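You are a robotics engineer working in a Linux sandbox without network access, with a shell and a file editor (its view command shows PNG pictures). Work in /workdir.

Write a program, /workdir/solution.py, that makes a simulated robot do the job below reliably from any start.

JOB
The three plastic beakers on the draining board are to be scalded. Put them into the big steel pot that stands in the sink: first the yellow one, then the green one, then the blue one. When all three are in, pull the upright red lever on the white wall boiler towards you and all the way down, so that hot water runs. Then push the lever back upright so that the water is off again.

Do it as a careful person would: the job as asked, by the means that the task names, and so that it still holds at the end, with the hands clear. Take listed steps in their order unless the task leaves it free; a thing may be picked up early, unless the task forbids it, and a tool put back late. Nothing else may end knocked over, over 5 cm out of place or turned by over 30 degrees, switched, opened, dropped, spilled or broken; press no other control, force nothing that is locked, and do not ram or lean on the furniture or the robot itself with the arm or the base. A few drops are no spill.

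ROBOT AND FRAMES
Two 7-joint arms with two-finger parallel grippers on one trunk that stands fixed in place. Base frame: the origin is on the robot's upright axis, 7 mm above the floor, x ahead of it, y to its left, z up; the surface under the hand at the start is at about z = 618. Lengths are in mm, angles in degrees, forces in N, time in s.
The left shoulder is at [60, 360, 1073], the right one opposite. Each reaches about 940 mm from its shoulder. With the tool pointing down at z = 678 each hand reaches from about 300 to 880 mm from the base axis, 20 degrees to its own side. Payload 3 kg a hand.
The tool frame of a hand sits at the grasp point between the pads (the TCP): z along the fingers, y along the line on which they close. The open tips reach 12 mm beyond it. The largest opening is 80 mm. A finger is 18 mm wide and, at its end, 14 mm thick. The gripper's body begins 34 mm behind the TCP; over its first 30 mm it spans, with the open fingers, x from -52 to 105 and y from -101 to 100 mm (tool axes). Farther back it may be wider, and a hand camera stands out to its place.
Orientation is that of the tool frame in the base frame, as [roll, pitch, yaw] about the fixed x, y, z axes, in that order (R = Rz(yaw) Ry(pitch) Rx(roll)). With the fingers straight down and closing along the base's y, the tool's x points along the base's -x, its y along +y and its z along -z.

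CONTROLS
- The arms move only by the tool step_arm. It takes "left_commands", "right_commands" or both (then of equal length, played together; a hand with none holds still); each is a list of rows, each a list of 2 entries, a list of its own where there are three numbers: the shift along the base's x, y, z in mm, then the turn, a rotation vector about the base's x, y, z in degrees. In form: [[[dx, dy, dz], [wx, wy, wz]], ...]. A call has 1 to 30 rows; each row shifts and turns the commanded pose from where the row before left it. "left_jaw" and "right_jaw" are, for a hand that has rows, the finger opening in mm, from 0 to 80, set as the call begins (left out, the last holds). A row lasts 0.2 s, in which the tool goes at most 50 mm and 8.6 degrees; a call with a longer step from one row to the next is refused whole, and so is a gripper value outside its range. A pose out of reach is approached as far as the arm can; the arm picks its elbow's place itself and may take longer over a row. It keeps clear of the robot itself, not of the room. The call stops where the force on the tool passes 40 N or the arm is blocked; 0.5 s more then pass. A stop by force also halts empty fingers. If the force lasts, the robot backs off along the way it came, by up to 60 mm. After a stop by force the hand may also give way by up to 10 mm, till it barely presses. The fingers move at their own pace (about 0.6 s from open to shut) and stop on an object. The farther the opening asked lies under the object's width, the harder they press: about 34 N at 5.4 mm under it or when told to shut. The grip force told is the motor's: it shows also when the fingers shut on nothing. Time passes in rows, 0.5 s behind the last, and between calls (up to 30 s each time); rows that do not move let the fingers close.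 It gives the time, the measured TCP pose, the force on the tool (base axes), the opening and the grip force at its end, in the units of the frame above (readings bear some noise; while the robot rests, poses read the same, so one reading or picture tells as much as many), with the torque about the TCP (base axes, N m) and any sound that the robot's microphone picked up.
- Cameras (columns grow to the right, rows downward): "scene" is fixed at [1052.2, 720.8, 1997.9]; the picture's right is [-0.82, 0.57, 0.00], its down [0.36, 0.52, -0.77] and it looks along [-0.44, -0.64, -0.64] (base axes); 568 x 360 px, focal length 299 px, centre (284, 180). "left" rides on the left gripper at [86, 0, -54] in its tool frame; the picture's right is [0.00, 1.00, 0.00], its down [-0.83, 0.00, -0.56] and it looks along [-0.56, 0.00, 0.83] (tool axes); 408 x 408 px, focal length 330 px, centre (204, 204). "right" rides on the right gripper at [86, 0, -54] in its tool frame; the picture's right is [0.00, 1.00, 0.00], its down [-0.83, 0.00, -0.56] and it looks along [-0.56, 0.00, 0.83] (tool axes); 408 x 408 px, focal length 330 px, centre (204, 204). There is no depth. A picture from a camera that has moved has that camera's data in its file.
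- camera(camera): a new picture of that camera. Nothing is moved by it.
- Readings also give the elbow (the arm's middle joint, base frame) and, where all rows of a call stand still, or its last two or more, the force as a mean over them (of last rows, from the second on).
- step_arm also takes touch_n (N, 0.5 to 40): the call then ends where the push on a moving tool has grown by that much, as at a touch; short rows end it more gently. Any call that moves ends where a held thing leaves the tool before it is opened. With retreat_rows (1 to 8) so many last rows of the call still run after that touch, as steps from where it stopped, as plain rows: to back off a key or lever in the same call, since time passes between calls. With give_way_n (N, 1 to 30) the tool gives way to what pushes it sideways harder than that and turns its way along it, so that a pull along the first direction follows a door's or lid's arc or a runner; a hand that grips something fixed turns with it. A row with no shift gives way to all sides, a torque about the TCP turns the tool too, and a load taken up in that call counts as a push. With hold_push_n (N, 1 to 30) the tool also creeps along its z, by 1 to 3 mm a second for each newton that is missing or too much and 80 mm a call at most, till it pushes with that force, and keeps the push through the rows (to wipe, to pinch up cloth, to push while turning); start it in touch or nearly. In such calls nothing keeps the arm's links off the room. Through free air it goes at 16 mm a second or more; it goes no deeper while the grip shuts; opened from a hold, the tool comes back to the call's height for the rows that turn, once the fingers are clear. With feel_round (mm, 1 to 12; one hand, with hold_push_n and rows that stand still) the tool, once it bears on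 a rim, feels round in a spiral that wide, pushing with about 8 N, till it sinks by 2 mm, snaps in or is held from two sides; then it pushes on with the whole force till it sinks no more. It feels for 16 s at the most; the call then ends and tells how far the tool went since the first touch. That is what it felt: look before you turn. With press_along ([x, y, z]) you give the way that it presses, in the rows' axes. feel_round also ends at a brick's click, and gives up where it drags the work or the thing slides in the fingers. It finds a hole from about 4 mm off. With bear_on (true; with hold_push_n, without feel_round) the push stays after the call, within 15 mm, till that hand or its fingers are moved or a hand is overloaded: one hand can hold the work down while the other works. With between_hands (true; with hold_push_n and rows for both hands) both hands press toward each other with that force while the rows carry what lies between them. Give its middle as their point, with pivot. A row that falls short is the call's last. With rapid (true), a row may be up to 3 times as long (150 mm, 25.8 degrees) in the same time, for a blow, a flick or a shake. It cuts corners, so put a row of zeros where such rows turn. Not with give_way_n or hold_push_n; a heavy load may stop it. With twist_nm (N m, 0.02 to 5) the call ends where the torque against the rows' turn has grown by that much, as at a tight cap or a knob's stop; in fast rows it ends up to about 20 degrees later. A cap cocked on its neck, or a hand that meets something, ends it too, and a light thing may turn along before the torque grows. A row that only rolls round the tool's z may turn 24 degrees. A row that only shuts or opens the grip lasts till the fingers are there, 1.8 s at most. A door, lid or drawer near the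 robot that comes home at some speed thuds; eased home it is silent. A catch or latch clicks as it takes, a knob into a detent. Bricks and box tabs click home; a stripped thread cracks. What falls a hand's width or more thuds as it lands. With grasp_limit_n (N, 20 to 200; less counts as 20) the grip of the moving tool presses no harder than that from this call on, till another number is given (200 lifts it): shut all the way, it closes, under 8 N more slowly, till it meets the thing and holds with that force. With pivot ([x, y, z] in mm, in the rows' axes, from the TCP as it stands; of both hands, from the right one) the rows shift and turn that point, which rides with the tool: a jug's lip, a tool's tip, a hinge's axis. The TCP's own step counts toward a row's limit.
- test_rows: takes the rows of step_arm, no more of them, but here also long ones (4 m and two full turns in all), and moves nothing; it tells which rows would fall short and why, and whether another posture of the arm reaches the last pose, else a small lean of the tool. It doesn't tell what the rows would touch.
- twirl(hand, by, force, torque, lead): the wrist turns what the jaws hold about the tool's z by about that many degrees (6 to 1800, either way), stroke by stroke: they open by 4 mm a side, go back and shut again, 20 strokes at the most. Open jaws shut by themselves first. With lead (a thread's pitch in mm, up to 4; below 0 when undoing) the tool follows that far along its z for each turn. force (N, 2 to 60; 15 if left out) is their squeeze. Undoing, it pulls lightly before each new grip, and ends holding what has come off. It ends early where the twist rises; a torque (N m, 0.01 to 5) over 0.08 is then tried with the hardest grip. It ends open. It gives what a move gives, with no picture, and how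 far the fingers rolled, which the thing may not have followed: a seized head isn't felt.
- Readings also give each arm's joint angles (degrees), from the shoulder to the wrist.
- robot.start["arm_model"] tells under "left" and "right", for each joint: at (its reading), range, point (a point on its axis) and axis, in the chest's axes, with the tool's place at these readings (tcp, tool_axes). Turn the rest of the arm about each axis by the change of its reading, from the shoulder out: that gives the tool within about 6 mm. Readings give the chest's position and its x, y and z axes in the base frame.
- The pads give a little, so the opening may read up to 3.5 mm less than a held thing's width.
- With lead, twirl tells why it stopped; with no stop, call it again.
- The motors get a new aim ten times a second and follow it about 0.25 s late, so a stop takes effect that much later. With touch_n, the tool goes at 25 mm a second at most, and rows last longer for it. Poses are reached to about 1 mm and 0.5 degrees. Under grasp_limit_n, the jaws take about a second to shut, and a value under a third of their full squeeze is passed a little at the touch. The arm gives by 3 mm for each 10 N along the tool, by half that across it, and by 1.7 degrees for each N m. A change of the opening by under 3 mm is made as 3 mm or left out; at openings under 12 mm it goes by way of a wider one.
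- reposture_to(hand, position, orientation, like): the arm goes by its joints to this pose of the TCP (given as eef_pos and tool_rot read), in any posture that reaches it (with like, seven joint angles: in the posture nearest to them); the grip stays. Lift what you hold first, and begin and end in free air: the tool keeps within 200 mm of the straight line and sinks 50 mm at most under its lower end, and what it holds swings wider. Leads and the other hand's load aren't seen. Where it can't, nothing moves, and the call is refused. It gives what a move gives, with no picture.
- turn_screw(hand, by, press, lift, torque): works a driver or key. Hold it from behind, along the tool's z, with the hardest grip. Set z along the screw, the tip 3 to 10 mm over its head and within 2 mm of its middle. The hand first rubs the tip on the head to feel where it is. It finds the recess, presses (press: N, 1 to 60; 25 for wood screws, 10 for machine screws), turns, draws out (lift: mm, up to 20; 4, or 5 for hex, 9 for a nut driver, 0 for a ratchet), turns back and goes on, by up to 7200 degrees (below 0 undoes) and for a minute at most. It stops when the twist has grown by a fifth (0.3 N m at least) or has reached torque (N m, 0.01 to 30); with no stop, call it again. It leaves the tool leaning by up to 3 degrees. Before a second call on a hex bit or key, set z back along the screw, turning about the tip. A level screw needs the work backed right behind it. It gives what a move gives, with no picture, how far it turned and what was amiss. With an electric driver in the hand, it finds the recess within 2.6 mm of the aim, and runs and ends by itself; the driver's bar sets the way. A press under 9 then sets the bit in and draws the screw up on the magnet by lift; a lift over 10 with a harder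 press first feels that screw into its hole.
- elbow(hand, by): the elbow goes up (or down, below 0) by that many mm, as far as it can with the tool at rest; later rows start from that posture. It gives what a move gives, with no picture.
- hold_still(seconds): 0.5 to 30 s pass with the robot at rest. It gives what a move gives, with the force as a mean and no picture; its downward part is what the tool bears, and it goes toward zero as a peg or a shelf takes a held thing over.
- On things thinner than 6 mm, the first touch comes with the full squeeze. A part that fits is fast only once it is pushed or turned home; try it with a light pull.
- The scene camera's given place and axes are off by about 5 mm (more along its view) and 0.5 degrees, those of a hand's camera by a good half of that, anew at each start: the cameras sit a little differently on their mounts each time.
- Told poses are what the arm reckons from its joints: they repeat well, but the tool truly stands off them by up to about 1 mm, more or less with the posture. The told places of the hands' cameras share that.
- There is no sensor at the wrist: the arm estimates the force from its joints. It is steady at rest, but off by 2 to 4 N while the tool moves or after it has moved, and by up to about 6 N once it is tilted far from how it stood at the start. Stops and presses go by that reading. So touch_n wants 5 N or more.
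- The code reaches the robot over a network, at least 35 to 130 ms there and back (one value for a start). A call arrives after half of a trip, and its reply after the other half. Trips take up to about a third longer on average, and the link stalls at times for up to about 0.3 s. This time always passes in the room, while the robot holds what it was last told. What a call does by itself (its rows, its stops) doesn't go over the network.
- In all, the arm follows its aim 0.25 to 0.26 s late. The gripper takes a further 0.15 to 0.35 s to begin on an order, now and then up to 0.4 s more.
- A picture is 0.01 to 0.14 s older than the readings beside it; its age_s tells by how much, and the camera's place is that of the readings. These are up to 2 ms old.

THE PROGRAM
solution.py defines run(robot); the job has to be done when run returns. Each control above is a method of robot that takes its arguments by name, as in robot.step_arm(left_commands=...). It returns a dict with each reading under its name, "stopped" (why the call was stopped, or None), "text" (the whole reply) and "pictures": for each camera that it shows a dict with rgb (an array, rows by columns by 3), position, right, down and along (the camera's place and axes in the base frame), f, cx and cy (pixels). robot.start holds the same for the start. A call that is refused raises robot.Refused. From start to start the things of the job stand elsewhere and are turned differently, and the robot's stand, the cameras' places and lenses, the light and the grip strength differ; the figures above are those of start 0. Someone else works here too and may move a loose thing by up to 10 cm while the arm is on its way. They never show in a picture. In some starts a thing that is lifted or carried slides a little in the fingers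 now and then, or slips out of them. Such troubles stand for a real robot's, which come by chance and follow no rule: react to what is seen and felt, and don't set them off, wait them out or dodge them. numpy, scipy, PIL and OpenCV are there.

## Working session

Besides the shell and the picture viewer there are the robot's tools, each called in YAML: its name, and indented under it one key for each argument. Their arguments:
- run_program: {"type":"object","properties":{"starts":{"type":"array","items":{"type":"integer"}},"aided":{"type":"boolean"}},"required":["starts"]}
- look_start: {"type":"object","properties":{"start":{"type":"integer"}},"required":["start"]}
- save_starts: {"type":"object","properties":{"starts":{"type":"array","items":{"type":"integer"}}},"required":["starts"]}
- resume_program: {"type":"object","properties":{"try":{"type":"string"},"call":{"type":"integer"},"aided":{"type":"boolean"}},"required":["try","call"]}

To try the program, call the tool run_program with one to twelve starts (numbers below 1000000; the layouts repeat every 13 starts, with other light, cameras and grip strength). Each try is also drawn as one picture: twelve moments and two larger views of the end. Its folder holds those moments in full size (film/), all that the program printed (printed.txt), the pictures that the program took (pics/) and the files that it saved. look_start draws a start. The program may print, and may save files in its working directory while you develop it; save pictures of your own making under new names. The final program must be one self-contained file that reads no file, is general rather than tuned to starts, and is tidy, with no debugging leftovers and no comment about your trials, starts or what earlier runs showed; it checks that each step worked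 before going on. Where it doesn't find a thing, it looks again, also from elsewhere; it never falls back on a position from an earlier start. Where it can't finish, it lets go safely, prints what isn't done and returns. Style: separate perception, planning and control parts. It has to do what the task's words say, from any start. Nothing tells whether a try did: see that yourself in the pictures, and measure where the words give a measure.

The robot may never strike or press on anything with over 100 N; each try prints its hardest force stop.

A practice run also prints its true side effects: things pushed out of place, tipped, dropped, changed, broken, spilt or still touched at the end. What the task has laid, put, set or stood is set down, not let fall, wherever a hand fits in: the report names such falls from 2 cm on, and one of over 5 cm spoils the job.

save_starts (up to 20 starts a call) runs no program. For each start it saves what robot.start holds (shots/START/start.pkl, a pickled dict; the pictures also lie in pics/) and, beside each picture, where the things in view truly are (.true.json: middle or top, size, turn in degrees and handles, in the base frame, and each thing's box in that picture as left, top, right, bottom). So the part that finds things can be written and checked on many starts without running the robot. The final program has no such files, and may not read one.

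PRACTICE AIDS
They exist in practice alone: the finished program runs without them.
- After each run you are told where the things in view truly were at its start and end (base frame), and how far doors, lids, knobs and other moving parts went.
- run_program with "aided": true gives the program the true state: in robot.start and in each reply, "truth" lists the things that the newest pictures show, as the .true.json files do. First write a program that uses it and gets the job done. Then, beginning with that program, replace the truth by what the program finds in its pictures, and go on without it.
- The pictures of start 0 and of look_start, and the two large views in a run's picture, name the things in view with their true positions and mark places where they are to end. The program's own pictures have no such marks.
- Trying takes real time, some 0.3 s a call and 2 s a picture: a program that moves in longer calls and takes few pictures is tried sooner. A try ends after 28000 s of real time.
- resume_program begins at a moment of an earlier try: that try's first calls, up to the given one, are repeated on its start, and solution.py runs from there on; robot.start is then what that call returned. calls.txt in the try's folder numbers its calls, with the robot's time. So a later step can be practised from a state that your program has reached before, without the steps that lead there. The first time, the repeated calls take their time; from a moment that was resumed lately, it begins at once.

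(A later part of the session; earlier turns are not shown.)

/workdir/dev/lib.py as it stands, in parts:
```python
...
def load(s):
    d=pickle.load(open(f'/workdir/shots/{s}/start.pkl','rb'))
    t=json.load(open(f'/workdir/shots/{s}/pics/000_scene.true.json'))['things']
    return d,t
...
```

run_program:
  starts: [310691,858342,428880,986130,173371,355817,466810,313242,292647,646992,334114,862576]

```text
start 310691: the program ran to its end; ended at 367 s after 184 calls; force stops 0; side effects: none; picture: runs/055_start310691/film.png
truly, at the start (base frame, mm): beaker middle [583.0, -128.0, 951.0], turned -2.0 degrees; stock pot top [776.0, -337.0, 640.0], turned -2.0 degrees; beaker middle [566.0, -3.0, 951.0], turned -2.0 degrees; beaker middle [662.0, 415.0, 951.0], turned -171.0 degrees; boiler tap middle [759.0, -256.0, 1492.0], turned to 0.0 degrees (shut 0.0, open 60.0); boiler power key middle [838.0, -322.0, 1462.0], slid to -0.0 (shut 0.0, open 2.0); pot sink mixer spout middle [949.0, -289.0, 1275.0], turned to -18.0 degrees (shut -80.0, open 80.0); wiper paper roll middle [838.0, 320.0, 1003.0], turned -2.0 degrees; torn paper towel middle [625.0, 211.0, 908.0], its own corners [[515.0, 57.0, 908.0], [724.0, 49.0, 902.0], [733.0, 362.0, 929.0], [525.0, 373.0, 903.0]], 100% lying open; pot sink cold tap middle [979.0, -395.0, 1141.0], turned to 0.0 degrees (shut 0.0, open 120.0)
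truly, at the end (base frame, mm): beaker middle [719.0, -311.0, 689.0], turned -25.0 degrees; stock pot top [776.0, -337.0, 640.0], turned -2.0 degrees; beaker middle [805.0, -293.0, 689.0], turned -40.0 degrees; beaker middle [763.0, -383.0, 692.0], turned 120.0 degrees; boiler tap middle [759.0, -256.0, 1492.0], turned to 0.0 degrees (shut 0.0, open 60.0)
truly, parts that move: boiler tap turns from 0 (shut) to 60 (open) degrees: 0 at the start, 0 to 60 on the way, 0 at the end; boiler power key slides from 0 (shut) to 2 (open) mm: -0 at the start, -0 to -0 on the way, -0 at the end; pot sink mixer spout turns from -80 (shut) to 80 (open) degrees: -18 at the start, -18 to -18 on the way, -18 at the end; pot sink cold tap turns from 0 (shut) to 120 (open) degrees: 0 at the start, 0 to 0 on the way, 0 at the end; pot sink hot tap turns from 0 (shut) to 120 (open) degrees: 0 at the start, 0 to 0 on the way, 0 at the end; boiler stop valve turns from 0 (shut) to 90 (open) degrees: 90 at the start, 90 to 90 on the way, 90 at the end

start 858342: the program ran to its end; ended at 411 s after 193 calls; force stops 0; side effects: none; picture: runs/055_start858342/film.png
truly, at the start (base frame, mm): beaker middle [592.0, 172.0, 952.0], turned -2.0 degrees; stock pot top [785.0, -38.0, 642.0], turned -2.0 degrees; beaker middle [575.0, 297.0, 953.0], turned -2.0 degrees; beaker middle [671.0, 715.0, 952.0], turned -171.0 degrees; boiler tap middle [768.0, 44.0, 1494.0], turned to 0.0 degrees (shut 0.0, open 60.0); paper scrap middle [666.0, 297.0, 915.0], its own corners [[734.0, 274.0, 917.0], [727.0, 320.0, 921.0], [601.0, 308.0, 913.0], [623.0, 281.0, 903.0]], 48% lying open; torn paper towel middle [634.0, 511.0, 909.0], its own corners [[524.0, 357.0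, 910.0], [733.0, 349.0, 904.0], [742.0, 662.0, 931.0], [534.0, 673.0, 905.0]], 100% lying open
truly, at the end (base frame, mm): beaker middle [837.0, 8.0, 691.0], turned -25.0 degrees; stock pot top [785.0, -38.0, 642.0], turned -2.0 degrees; beaker middle [799.0, -69.0, 693.0], turned -94.0 degrees; beaker middle [751.0, 13.0, 690.0], turned 134.0 degrees; boiler tap middle [768.0, 44.0, 1494.0], turned to 0.0 degrees (shut 0.0, open 60.0)
truly, parts that move: boiler tap turns from 0 (shut) to 60 (open) degrees: 0 at the start, 0 to 60 on the way, 0 at the end; pot sink mixer spout turns from -80 (shut) to 80 (open) degrees: -18 at the start, -18 to -18 on the way, -18 at the end; pot sink cold tap turns from 0 (shut) to 120 (open) degrees: 0 at the start, 0 to 0 on the way, 0 at the end; boiler power key slides from 0 (shut) to 2 (open) mm: -0 at the start, -0 to -0 on the way, -0 at the end; boiler stop valve turns from 0 (shut) to 90 (open) degrees: 90 at the start, 90 to 90 on the way, 90 at the end

start 428880: the program ran to its end; ended at 380 s after 183 calls; force stops 0; side effects: none; picture: runs/055_start428880/film.png
truly, at the start (base frame, mm): beaker middle [570.0, 94.0, 953.0], turned 5.0 degrees; stock pot top [785.0, -93.0, 642.0], turned 5.0 degrees; beaker middle [540.0, 217.0, 953.0], turned 4.0 degrees; beaker middle [604.0, 663.0, 953.0], turned -5.0 degrees; boiler tap middle [759.0, -14.0, 1495.0], turned to 0.0 degrees (shut 0.0, open 60.0); torn paper towel middle [574.0, 435.0, 910.0], its own corners [[482.0, 271.0, 911.0], [691.0, 285.0, 905.0], [666.0, 597.0, 931.0], [458.0, 586.0, 905.0]], 100% lying open; paper scrap middle [630.0, 226.0, 916.0], its own corners [[701.0, 211.0, 918.0], [688.0, 256.0, 922.0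], [564.0, 231.0, 914.0], [589.0, 206.0, 903.0]], 48% lying open; wiper paper roll middle [775.0, 567.0, 1006.0], turned 5.0 degrees
truly, at the end (base frame, mm): beaker middle [845.0, -95.0, 693.0], turned -2.0 degrees; stock pot top [785.0, -93.0, 642.0], turned 5.0 degrees; beaker middle [787.0, -29.0, 690.0], turned -30.0 degrees; beaker middle [761.0, -134.0, 694.0], turned -85.0 degrees; boiler tap middle [759.0, -14.0, 1495.0], turned to 0.0 degrees (shut 0.0, open 60.0); torn paper towel middle [575.0, 435.0, 910.0], its own corners [[482.0, 271.0, 911.0], [691.0, 285.0, 905.0], [666.0, 597.0, 931.0], [458.0, 586.0, 905.0]], 100% lying open
truly, parts that move: boiler tap turns from 0 (shut) to 60 (open) degrees: 0 at the start, 0 to 60 on the way, 0 at the end; pot sink mixer spout turns from -80 (shut) to 80 (open) degrees: -18 at the start, -18 to -18 on the way, -18 at the end; pot sink hot tap turns from 0 (shut) to 120 (open) degrees: 0 at the start, 0 to 0 on the way, 0 at the end; pot sink cold tap turns from 0 (shut) to 120 (open) degrees: 0 at the start, 0 to 0 on the way, 0 at the end; carton flap turns from 0 (shut) to 170 (open) degrees: 4 at the start, 4 to 4 on the way, 4 at the end; boiler power key slides from 0 (shut) to 2 (open) mm: -0 at the start, -0 to -0 on the way, -0 at the end; boiler stop valve turns from 0 (shut) to 90 (open) degrees: 90 at the start, 90 to 90 on the way, 90 at the end

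start 986130: the program ran to its end; ended at 390 s after 182 calls; force stops 0; side effects: none; picture: runs/055_start986130/film.png
truly, at the start (base frame, mm): beaker middle [665.0, -106.0, 939.0], turned 6.0 degrees; stock pot top [885.0, -287.0, 628.0], turned 6.0 degrees; beaker middle [631.0, 16.0, 939.0], turned 6.0 degrees; beaker middle [579.0, 433.0, 939.0], turned -177.0 degrees; boiler tap middle [857.0, -209.0, 1480.0], turned to 0.0 degrees (shut 0.0, open 60.0); wiper paper roll middle [856.0, 372.0, 991.0], turned 6.0 degrees; torn paper towel middle [660.0, 235.0, 896.0], its own corners [[572.0, 68.0, 896.0], [781.0, 88.0, 890.0], [747.0, 399.0, 917.0], [539.0, 382.0, 891.0]], 100% lying open
truly, at the end (base frame, mm): beaker middle [924.0, -284.0, 678.0], turned -8.0 degrees; stock pot top [885.0, -287.0, 628.0], turned 6.0 degrees; beaker middle [865.0, -226.0, 676.0], turned -15.0 degrees; beaker middle [853.0, -325.0, 679.0], turned 125.0 degrees; boiler tap middle [857.0, -209.0, 1480.0], turned to 0.0 degrees (shut 0.0, open 60.0)
truly, parts that move: boiler tap turns from 0 (shut) to 60 (open) degrees: 0 at the start, 0 to 60 on the way, 0 at the end; carton flap turns from 0 (shut) to 170 (open) degrees: 4 at the start, 4 to 4 on the way, 4 at the end; carton flap turns from 0 (shut) to 170 (open) degrees: 4 at the start, 4 to 4 on the way, 4 at the end; carton flap turns from 0 (shut) to 170 (open) degrees: 12 at the start, 12 to 12 on the way, 12 at the end; carton flap turns from 0 (shut) to 170 (open) degrees: 16 at the start, 16 to 16 on the way, 16 at the end; boiler power key slides from 0 (shut) to 2 (open) mm: -0 at the start, -0 to -0 on the way, -0 at the end; pot sink mixer spout turns from -80 (shut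) to 80 (open) degrees: -18 at the start, -18 to -18 on the way, -18 at the end; boiler stop valve turns from 0 (shut) to 90 (open) degrees: 90 at the start, 90 to 90 on the way, 90 at the end

start 173371: the program ran to its end; ended at 323 s after 162 calls; force stops 0; side effects: none; picture: runs/055_start173371/film.png
truly, at the start (base frame, mm): beaker middle [275.0, -503.0, 953.0], turned -49.0 degrees; stock pot top [250.0, -787.0, 643.0], turned -49.0 degrees; beaker middle [356.0, -406.0, 954.0], turned -49.0 degrees; beaker middle [738.0, -171.0, 953.0], turned -25.0 degrees; boiler tap middle [299.0, -720.0, 1495.0], turned to 0.0 degrees (shut 0.0, open 60.0); wiper paper roll middle [778.0, -390.0, 1006.0], turned -49.0 degrees; torn paper towel middle [553.0, -306.0, 910.0], its own corners [[366.0, -328.0, 911.0], [501.0, -488.0, 905.0], [738.0, -284.0, 931.0], [606.0, -123.0, 906.0]], 100% lying open; carton flap middle [844.0, -600.0, 1085.0], turned to 10.0 degrees (shut 0.0, open 170.0); carton flap middle [781.0, -661.0, 1088.0], turned to 6.0 degrees (shut 0.0, open 170.0); carton flap middle [891.0, -554.0, 1093.0], turned to 28.0 degrees (shut 0.0, open 170.0); carton flap middle [731.0, -699.0, 1093.0], turned to 16.0 degrees (shut 0.0, open 170.0); paper scrap middle [417.0, -474.0, 916.0], its own corners [[447.0, -540.0, 918.0], [475.0, -504.0, 922.0], [382.0, -418.0, 914.0], [377.0, -453.0, 903.0]], 48% lying open
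truly, at the end (base frame, mm): beaker middle [188.0, -779.0, 694.0], turned -11.0 degrees; stock pot top [250.0, -787.0, 643.0], turned -49.0 degrees; beaker middle [269.0, -732.0, 691.0], turned -133.0 degrees; beaker middle [300.0, -806.0, 692.0], turned -40.0 degrees; boiler tap middle [299.0, -720.0, 1495.0], turned to 0.0 degrees (shut 0.0, open 60.0); boiler power key middle [304.0, -822.0, 1465.0], slid to -0.0 (shut 0.0, open 2.0); paper scrap middle [426.0, -487.0, 915.0], its own corners [[442.0, -554.0, 914.0], [486.0, -505.0, 921.0], [420.0, -424.0, 924.0], [397.0, -452.0, 903.0]], 30% lying open; pot sink mixer spout middle [403.0, -882.0, 1278.0], turned to -18.0 degrees (shut -80.0, open 80.0); pot sink hot tap middle [466.0, -871.0, 1144.0], turned to 0.0 degrees (shut 0.0, open 120.0)
truly, parts that move: boiler tap turns from 0 (shut) to 60 (open) degrees: 0 at the start, 0 to 60 on the way, 0 at the end; carton flap turns from 0 (shut) to 170 (open) degrees: 10 at the start, 10 to 10 on the way, 10 at the end; carton flap turns from 0 (shut) to 170 (open) degrees: 6 at the start, 6 to 6 on the way, 6 at the end; carton flap turns from 0 (shut) to 170 (open) degrees: 28 at the start, 28 to 28 on the way, 28 at the end; carton flap turns from 0 (shut) to 170 (open) degrees: 16 at the start, 16 to 16 on the way, 16 at the end; boiler power key slides from 0 (shut) to 2 (open) mm: -0 at the start, -0 to -0 on the way, -0 at the end; pot sink mixer spout turns from -80 (shut) to 80 (open) degrees: -18 at the start, -18 to -18 on the way, -18 at the end; pot sink hot tap turns from 0 (shut) to 120 (open) degrees: 0 at the start, 0 to 0 on the way, 0 at the end

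start 355817: the program ran to its end; ended at 343 s after 176 calls; force stops 0; side effects: none; picture: runs/055_start355817/film.png
truly, at the start (base frame, mm): beaker middle [595.0, -170.0, 944.0], turned -1.0 degrees; stock pot top [791.0, -377.0, 633.0], turned -1.0 degrees; beaker middle [578.0, -45.0, 944.0], turned -1.0 degrees; beaker middle [649.0, 396.0, 944.0], turned 16.0 degrees; boiler tap middle [773.0, -296.0, 1485.0], turned to 0.0 degrees (shut 0.0, open 60.0); boiler power key middle [853.0, -361.0, 1455.0], slid to -0.0 (shut 0.0, open 2.0); pot sink mixer spout middle [964.0, -326.0, 1268.0], turned to -18.0 degrees (shut -80.0, open 80.0); wiper paper roll middle [846.0, 281.0, 996.0], turned -1.0 degrees
truly, at the end (base frame, mm): beaker middle [802.0, -429.0, 685.0], turned -77.0 degrees; beaker middle [740.0, -365.0, 682.0], turned -39.0 degrees; beaker middle [840.0, -345.0, 682.0], turned -68.0 degrees; boiler tap middle [773.0, -296.0, 1485.0], turned to 0.0 degrees (shut 0.0, open 60.0)
truly, parts that move: boiler tap turns from 0 (shut) to 60 (open) degrees: 0 at the start, 0 to 60 on the way, 0 at the end; boiler power key slides from 0 (shut) to 2 (open) mm: -0 at the start, -0 to -0 on the way, -0 at the end; pot sink mixer spout turns from -80 (shut) to 80 (open) degrees: -18 at the start, -18 to -18 on the way, -18 at the end; pot sink hot tap turns from 0 (shut) to 120 (open) degrees: 0 at the start, 0 to 0 on the way, 0 at the end; pot sink cold tap turns from 0 (shut) to 120 (open) degrees: 0 at the start, 0 to 0 on the way, 0 at the end; carton flap turns from 0 (shut) to 170 (open) degrees: 4 at the start, 4 to 28 on the way, 4 at the end; carton flap turns from 0 (shut) to 170 (open) degrees: 4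 at the start, 4 to 4 on the way, 4 at the end; carton flap turns from 0 (shut) to 170 (open) degrees: 12 at the start, 12 to 12 on the way, 12 at the end

start 466810: the program ran to its end; ended at 376 s after 184 calls; force stops 0; side effects: none; picture: runs/055_start466810/film.png
truly, at the start (base frame, mm): beaker middle [571.0, 71.0, 950.0], turned 0.0 degrees; stock pot top [770.0, -132.0, 640.0], turned 0.0 degrees; beaker middle [550.0, 196.0, 951.0], turned 0.0 degrees; beaker middle [645.0, 621.0, 950.0], turned -2.0 degrees; boiler tap middle [751.0, -52.0, 1492.0], turned to 0.0 degrees (shut 0.0, open 60.0); torn paper towel middle [602.0, 411.0, 907.0], its own corners [[497.0, 254.0, 908.0], [707.0, 252.0, 902.0], [706.0, 565.0, 929.0], [498.0, 570.0, 903.0]], 100% lying open; wiper paper roll middle [812.0, 526.0, 1003.0], turned 0.0 degrees; paper scrap middle [641.0, 198.0, 913.0], its own corners [[710.0, 178.0, 915.0], [702.0, 223.0, 919.0], [576.0, 208.0, 911.0], [599.0, 181.0, 901.0]], 48% lying open
truly, at the end (base frame, mm): beaker middle [705.0, -119.0, 689.0], turned -7.0 degrees; beaker middle [777.0, -165.0, 691.0], turned -41.0 degrees; beaker middle [777.0, -69.0, 688.0], turned -90.0 degrees; boiler tap middle [751.0, -52.0, 1492.0], turned to 0.0 degrees (shut 0.0, open 60.0)
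truly, parts that move: boiler tap turns from 0 (shut) to 60 (open) degrees: 0 at the start, 0 to 60 on the way, 0 at the end; pot sink hot tap turns from 0 (shut) to 120 (open) degrees: 0 at the start, 0 to 0 on the way, 0 at the end; pot sink cold tap turns from 0 (shut) to 120 (open) degrees: 0 at the start, 0 to 0 on the way, 0 at the end; carton flap turns from 0 (shut) to 170 (open) degrees: 4 at the start, 4 to 4 on the way, 4 at the end; carton flap turns from 0 (shut) to 170 (open) degrees: 12 at the start, 12 to 12 on the way, 12 at the end; carton flap turns from 0 (shut) to 170 (open) degrees: 4 at the start, 4 to 4 on the way, 4 at the end; carton flap turns from 0 (shut) to 170 (open) degrees: 16 at the start, 16 to 16 on the way, 16 at the end; carton flap turns from 0 (shut) to 170 (open) degrees: 6 at the start, 6 to 6 on the way, 6 at the end

start 313242: the program ran to its end; ended at 344 s after 176 calls; force stops 0; side effects: none; picture: runs/055_start313242/film.png
truly, at the start (base frame, mm): beaker middle [595.0, -170.0, 945.0], turned -1.0 degrees; stock pot top [791.0, -377.0, 634.0], turned -1.0 degrees; beaker middle [578.0, -45.0, 945.0], turned -1.0 degrees; beaker middle [649.0, 396.0, 945.0], turned 16.0 degrees; boiler tap middle [773.0, -296.0, 1486.0], turned to 0.0 degrees (shut 0.0, open 60.0); pot sink mixer spout middle [964.0, -326.0, 1269.0], turned to -18.0 degrees (shut -80.0, open 80.0); wiper paper roll middle [846.0, 281.0, 997.0], turned -1.0 degrees
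truly, at the end (base frame, mm): beaker middle [814.0, -418.0, 686.0], turned -74.0 degrees; stock pot top [791.0, -377.0, 634.0], turned -1.0 degrees; beaker middle [734.0, -384.0, 684.0], turned -32.0 degrees; beaker middle [791.0, -314.0, 682.0], turned -70.0 degrees; boiler tap middle [773.0, -296.0, 1486.0], turned to 0.0 degrees (shut 0.0, open 60.0)
truly, parts that move: boiler tap turns from 0 (shut) to 60 (open) degrees: 0 at the start, 0 to 60 on the way, 0 at the end; pot sink mixer spout turns from -80 (shut) to 80 (open) degrees: -18 at the start, -18 to -18 on the way, -18 at the end; pot sink hot tap turns from 0 (shut) to 120 (open) degrees: 0 at the start, 0 to 0 on the way, 0 at the end; pot sink cold tap turns from 0 (shut) to 120 (open) degrees: 0 at the start, 0 to 0 on the way, 0 at the end; carton flap turns from 0 (shut) to 170 (open) degrees: 4 at the start, 4 to 6 on the way, 6 at the end; carton flap turns from 0 (shut) to 170 (open) degrees: 6 at the start, 6 to 6 on the way, 6 at the end; carton flap turns from 0 (shut) to 170 (open) degrees: 10 at the start, 10 to 10 on the way, 10 at the end; boiler power key slides from 0 (shut) to 2 (open) mm: -0 at the start, -0 to -0 on the way, -0 at the end

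start 292647: the program ran to its end; ended at 357 s after 183 calls; force stops 0; side effects: none; picture: runs/055_start292647/film.png
truly, at the start (base frame, mm): beaker middle [583.0, -128.0, 943.0], turned -2.0 degrees; stock pot top [776.0, -337.0, 632.0], turned -2.0 degrees; beaker middle [566.0, -3.0, 943.0], turned -2.0 degrees; beaker middle [662.0, 415.0, 943.0], turned -171.0 degrees; boiler tap middle [759.0, -256.0, 1485.0], turned to 0.0 degrees (shut 0.0, open 60.0); pot sink mixer spout middle [949.0, -289.0, 1267.0], turned to -18.0 degrees (shut -80.0, open 80.0); wiper paper roll middle [838.0, 320.0, 995.0], turned -2.0 degrees; torn paper towel middle [625.0, 211.0, 900.0], its own corners [[515.0, 57.0, 901.0], [724.0, 49.0, 894.0], [733.0, 362.0, 921.0], [525.0, 373.0, 895.0]], 100% lying open; pot sink cold tap middle [979.0, -395.0, 1134.0], turned to 0.0 degrees (shut 0.0, open 120.0)
truly, at the end (base frame, mm): beaker middle [712.0, -328.0, 682.0], turned -4.0 degrees; stock pot top [776.0, -337.0, 632.0], turned -2.0 degrees; beaker middle [787.0, -283.0, 680.0], turned -52.0 degrees; beaker middle [775.0, -380.0, 684.0], turned 126.0 degrees; boiler tap middle [759.0, -256.0, 1485.0], turned to 0.0 degrees (shut 0.0, open 60.0)
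truly, parts that move: boiler tap turns from 0 (shut) to 60 (open) degrees: 0 at the start, 0 to 60 on the way, 0 at the end; pot sink mixer spout turns from -80 (shut) to 80 (open) degrees: -18 at the start, -18 to -18 on the way, -18 at the end; pot sink cold tap turns from 0 (shut) to 120 (open) degrees: 0 at the start, 0 to 0 on the way, 0 at the end; pot sink hot tap turns from 0 (shut) to 120 (open) degrees: 0 at the start, 0 to 0 on the way, 0 at the end; carton flap turns from 0 (shut) to 170 (open) degrees: 16 at the start, 16 to 16 on the way, 16 at the end; carton flap turns from 0 (shut) to 170 (open) degrees: 16 at the start, 16 to 16 on the way, 16 at the end; carton flap turns from 0 (shut) to 170 (open) degrees: 6 at the start, 6 to 6 on the way, 6 at the end; carton flap turns from 0 (shut) to 170 (open) degrees: 10 at the start, 10 to 10 on the way, 10 at the end

start 646992: the program ran to its end; ended at 341 s after 163 calls; force stops 0; side effects: none; picture: runs/055_start646992/film.png
truly, at the start (base frame, mm): beaker middle [283.0, -548.0, 941.0], turned -40.0 degrees; stock pot top [303.0, -832.0, 631.0], turned -40.0 degrees; beaker middle [348.0, -440.0, 942.0], turned -40.0 degrees; beaker middle [679.0, -149.0, 941.0], turned -157.0 degrees; boiler tap middle [340.0, -758.0, 1483.0], turned to 0.0 degrees (shut 0.0, open 60.0); wiper paper roll middle [762.0, -358.0, 994.0], turned -40.0 degrees; torn paper towel middle [527.0, -309.0, 898.0], its own corners [[345.0, -361.0, 899.0], [503.0, -498.0, 893.0], [706.0, -259.0, 920.0], [550.0, -121.0, 894.0]], 100% lying open; carton flap middle [860.0, -554.0, 1073.0], turned to 10.0 degrees (shut 0.0, open 170.0); carton flap middle [899.0, -501.0, 1081.0], turned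 to 28.0 degrees (shut 0.0, open 170.0); carton flap middle [807.0, -625.0, 1076.0], turned to 6.0 degrees (shut 0.0, open 170.0); carton flap middle [764.0, -671.0, 1081.0], turned to 16.0 degrees (shut 0.0, open 170.0)
truly, at the end (base frame, mm): beaker middle [256.0, -792.0, 680.0], turned -36.0 degrees; stock pot top [303.0, -832.0, 631.0], turned -40.0 degrees; beaker middle [288.0, -872.0, 682.0], turned 0.0 degrees; beaker middle [348.0, -788.0, 679.0], turned 45.0 degrees; boiler tap middle [340.0, -758.0, 1483.0], turned to 0.0 degrees (shut 0.0, open 60.0); paper scrap middle [426.0, -509.0, 901.0], its own corners [[416.0, -566.0, 903.0], [484.0, -536.0, 899.0], [390.0, -450.0, 905.0], [391.0, -485.0, 892.0]], 40% lying open; boiler power key middle [361.0, -859.0, 1453.0], slid to -0.0 (shut 0.0, open 2.0); pot sink mixer spout middle [469.0, -902.0, 1266.0], turned to -18.0 degrees (shut -80.0, open 80.0)
truly, parts that move: boiler tap turns from 0 (shut) to 60 (open) degrees: 0 at the start, 0 to 60 on the way, 0 at the end; carton flap turns from 0 (shut) to 170 (open) degrees: 10 at the start, 10 to 10 on the way, 10 at the end; carton flap turns from 0 (shut) to 170 (open) degrees: 28 at the start, 28 to 28 on the way, 28 at the end; carton flap turns from 0 (shut) to 170 (open) degrees: 6 at the start, 6 to 6 on the way, 6 at the end; carton flap turns from 0 (shut) to 170 (open) degrees: 16 at the start, 16 to 16 on the way, 16 at the end; boiler power key slides from 0 (shut) to 2 (open) mm: -0 at the start, -0 to -0 on the way, -0 at the end; pot sink mixer spout turns from -80 (shut) to 80 (open) degrees: -18 at the start, -18 to -18 on the way, -18 at the end; pot sink hot tap turns from 0 (shut) to 120 (open) degrees: 0 at the start, 0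 to 0 on the way, 0 at the end

start 334114: the program ran to its end; ended at 355 s after 172 calls; force stops 0; side effects: none; picture: runs/055_start334114/film.png
truly, at the start (base frame, mm): beaker middle [608.0, 324.0, 938.0], turned 49.0 degrees; stock pot top [893.0, 340.0, 627.0], turned 49.0 degrees; beaker middle [501.0, 391.0, 938.0], turned 49.0 degrees; beaker middle [231.0, 739.0, 938.0], turned -134.0 degrees; boiler tap middle [819.0, 378.0, 1480.0], turned to 0.0 degrees (shut 0.0, open 60.0); paper scrap middle [559.0, 460.0, 900.0], its own corners [[620.0, 499.0, 903.0], [580.0, 523.0, 907.0], [509.0, 418.0, 899.0], [544.0, 417.0, 888.0]], 48% lying open; pot sink mixer spout middle [965.0, 505.0, 1263.0], turned to -18.0 degrees (shut -80.0, open 80.0)
truly, at the end (base frame, mm): beaker middle [895.0, 367.0, 678.0], turned -157.0 degrees; beaker middle [877.0, 278.0, 677.0], turned 90.0 degrees; boiler tap middle [819.0, 378.0, 1480.0], turned to 0.0 degrees (shut 0.0, open 60.0); torn paper towel middle [373.0, 572.0, 895.0], its own corners [[422.0, 389.0, 896.0], [562.0, 545.0, 889.0], [326.0, 752.0, 916.0], [185.0, 598.0, 890.0]], 100% lying open; paper scrap middle [572.0, 471.0, 899.0], its own corners [[632.0, 481.0, 893.0], [603.0, 525.0, 895.0], [508.0, 443.0, 908.0], [548.0, 426.0, 888.0]], 38% lying open
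truly, parts that move: boiler tap turns from 0 (shut) to 60 (open) degrees: 0 at the start, 0 to 60 on the way, 0 at the end; pot sink mixer spout turns from -80 (shut) to 80 (open) degrees: -18 at the start, -18 to -18 on the way, -18 at the end; pot sink hot tap turns from 0 (shut) to 120 (open) degrees: 0 at the start, 0 to 0 on the way, 0 at the end; carton flap turns from 0 (shut) to 170 (open) degrees: 4 at the start, 4 to 4 on the way, 4 at the end; pot sink cold tap turns from 0 (shut) to 120 (open) degrees: 0 at the start, 0 to 0 on the way, 0 at the end; carton flap turns from 0 (shut) to 170 (open) degrees: 12 at the start, 12 to 12 on the way, 12 at the end; boiler stop valve turns from 0 (shut) to 90 (open) degrees: 90 at the start, 90 to 90 on the way, 90 at the end; carton flap turns from 0 (shut) to 170 (open) degrees: 16 at the start, 16 to 16 on the way, 16 at the end

start 862576: the program ran to its end; ended at 352 s after 176 calls; force stops 0; side effects: none; picture: runs/055_start862576/film.png
truly, at the start (base frame, mm): beaker middle [612.0, -166.0, 952.0], turned -1.0 degrees; stock pot top [809.0, -373.0, 642.0], turned -1.0 degrees; beaker middle [594.0, -41.0, 953.0], turned -1.0 degrees; beaker middle [608.0, 387.0, 952.0], turned -73.0 degrees; boiler tap middle [790.0, -292.0, 1494.0], turned to 0.0 degrees (shut 0.0, open 60.0); pot sink mixer spout middle [981.0, -321.0, 1277.0], turned to -18.0 degrees (shut -80.0, open 80.0); wiper paper roll middle [861.0, 285.0, 1005.0], turned -1.0 degrees; torn paper towel middle [649.0, 173.0, 909.0], its own corners [[542.0, 18.0, 910.0], [751.0, 12.0, 904.0], [756.0, 326.0, 930.0], [548.0, 334.0, 905.0]], 100% lying open
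truly, at the end (base frame, mm): beaker middle [824.0, -418.0, 694.0], turned -86.0 degrees; stock pot top [809.0, -373.0, 642.0], turned -1.0 degrees; beaker middle [854.0, -334.0, 691.0], turned -37.0 degrees; beaker middle [753.0, -362.0, 691.0], turned -149.0 degrees; boiler tap middle [790.0, -292.0, 1494.0], turned to 0.0 degrees (shut 0.0, open 60.0)
truly, parts that move: boiler tap turns from 0 (shut) to 60 (open) degrees: 0 at the start, 0 to 60 on the way, 0 at the end; pot sink mixer spout turns from -80 (shut) to 80 (open) degrees: -18 at the start, -18 to -18 on the way, -18 at the end; pot sink hot tap turns from 0 (shut) to 120 (open) degrees: 0 at the start, 0 to 0 on the way, 0 at the end; pot sink cold tap turns from 0 (shut) to 120 (open) degrees: 0 at the start, 0 to 0 on the way, 0 at the end; carton flap turns from 0 (shut) to 170 (open) degrees: 16 at the start, 16 to 16 on the way, 16 at the end; carton flap turns from 0 (shut) to 170 (open) degrees: 16 at the start, 16 to 16 on the way, 16 at the end; carton flap turns from 0 (shut) to 170 (open) degrees: 6 at the start, 6 to 6 on the way, 6 at the end; carton flap turns from 0 (shut) to 170 (open) degrees: 10 at the start, 10 to 10 on the way, 10 at the end
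```

```bash
cd /workdir && cat runs/055*/printed.txt | wc -c; cmp solution.py dev/final_b.py && cmp solution.py runs/055_start334114/solution.py && echo same; python - <<'E'
import glob,numpy as np,cv2
from PIL import Image,ImageDraw
W=Image.new('RGB',(4*280,3*280))
for i,d in enumerate(sorted(glob.glob('/workdir/runs/055_*'))):
    import json
    f=[f for f in sorted(glob.glob(d+'/pics/*.png')) if json.load(open(f[:-4]+'.json'))['along'][2]<-0.75][-1]
    m=Image.open(f).convert('RGB').point(lambda v:255*(v/255)**0.7).resize((280,280));ImageDraw.Draw(m).text((4,4),d.split('start')[1],fill=(255,0,255))
    W.paste(m,(280*(i%4),280*(i//4)))
W.save('/tmp/m.png')
E
```

```text
0
same
```

View /tmp/m.png

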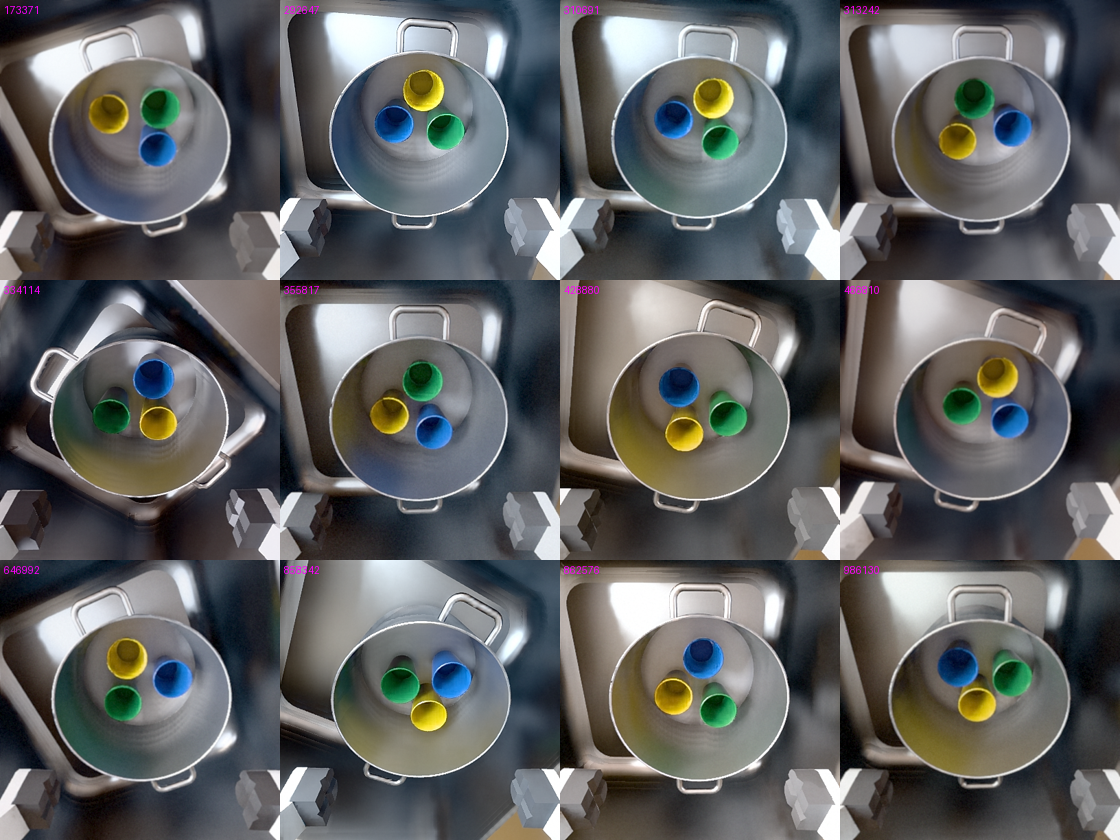

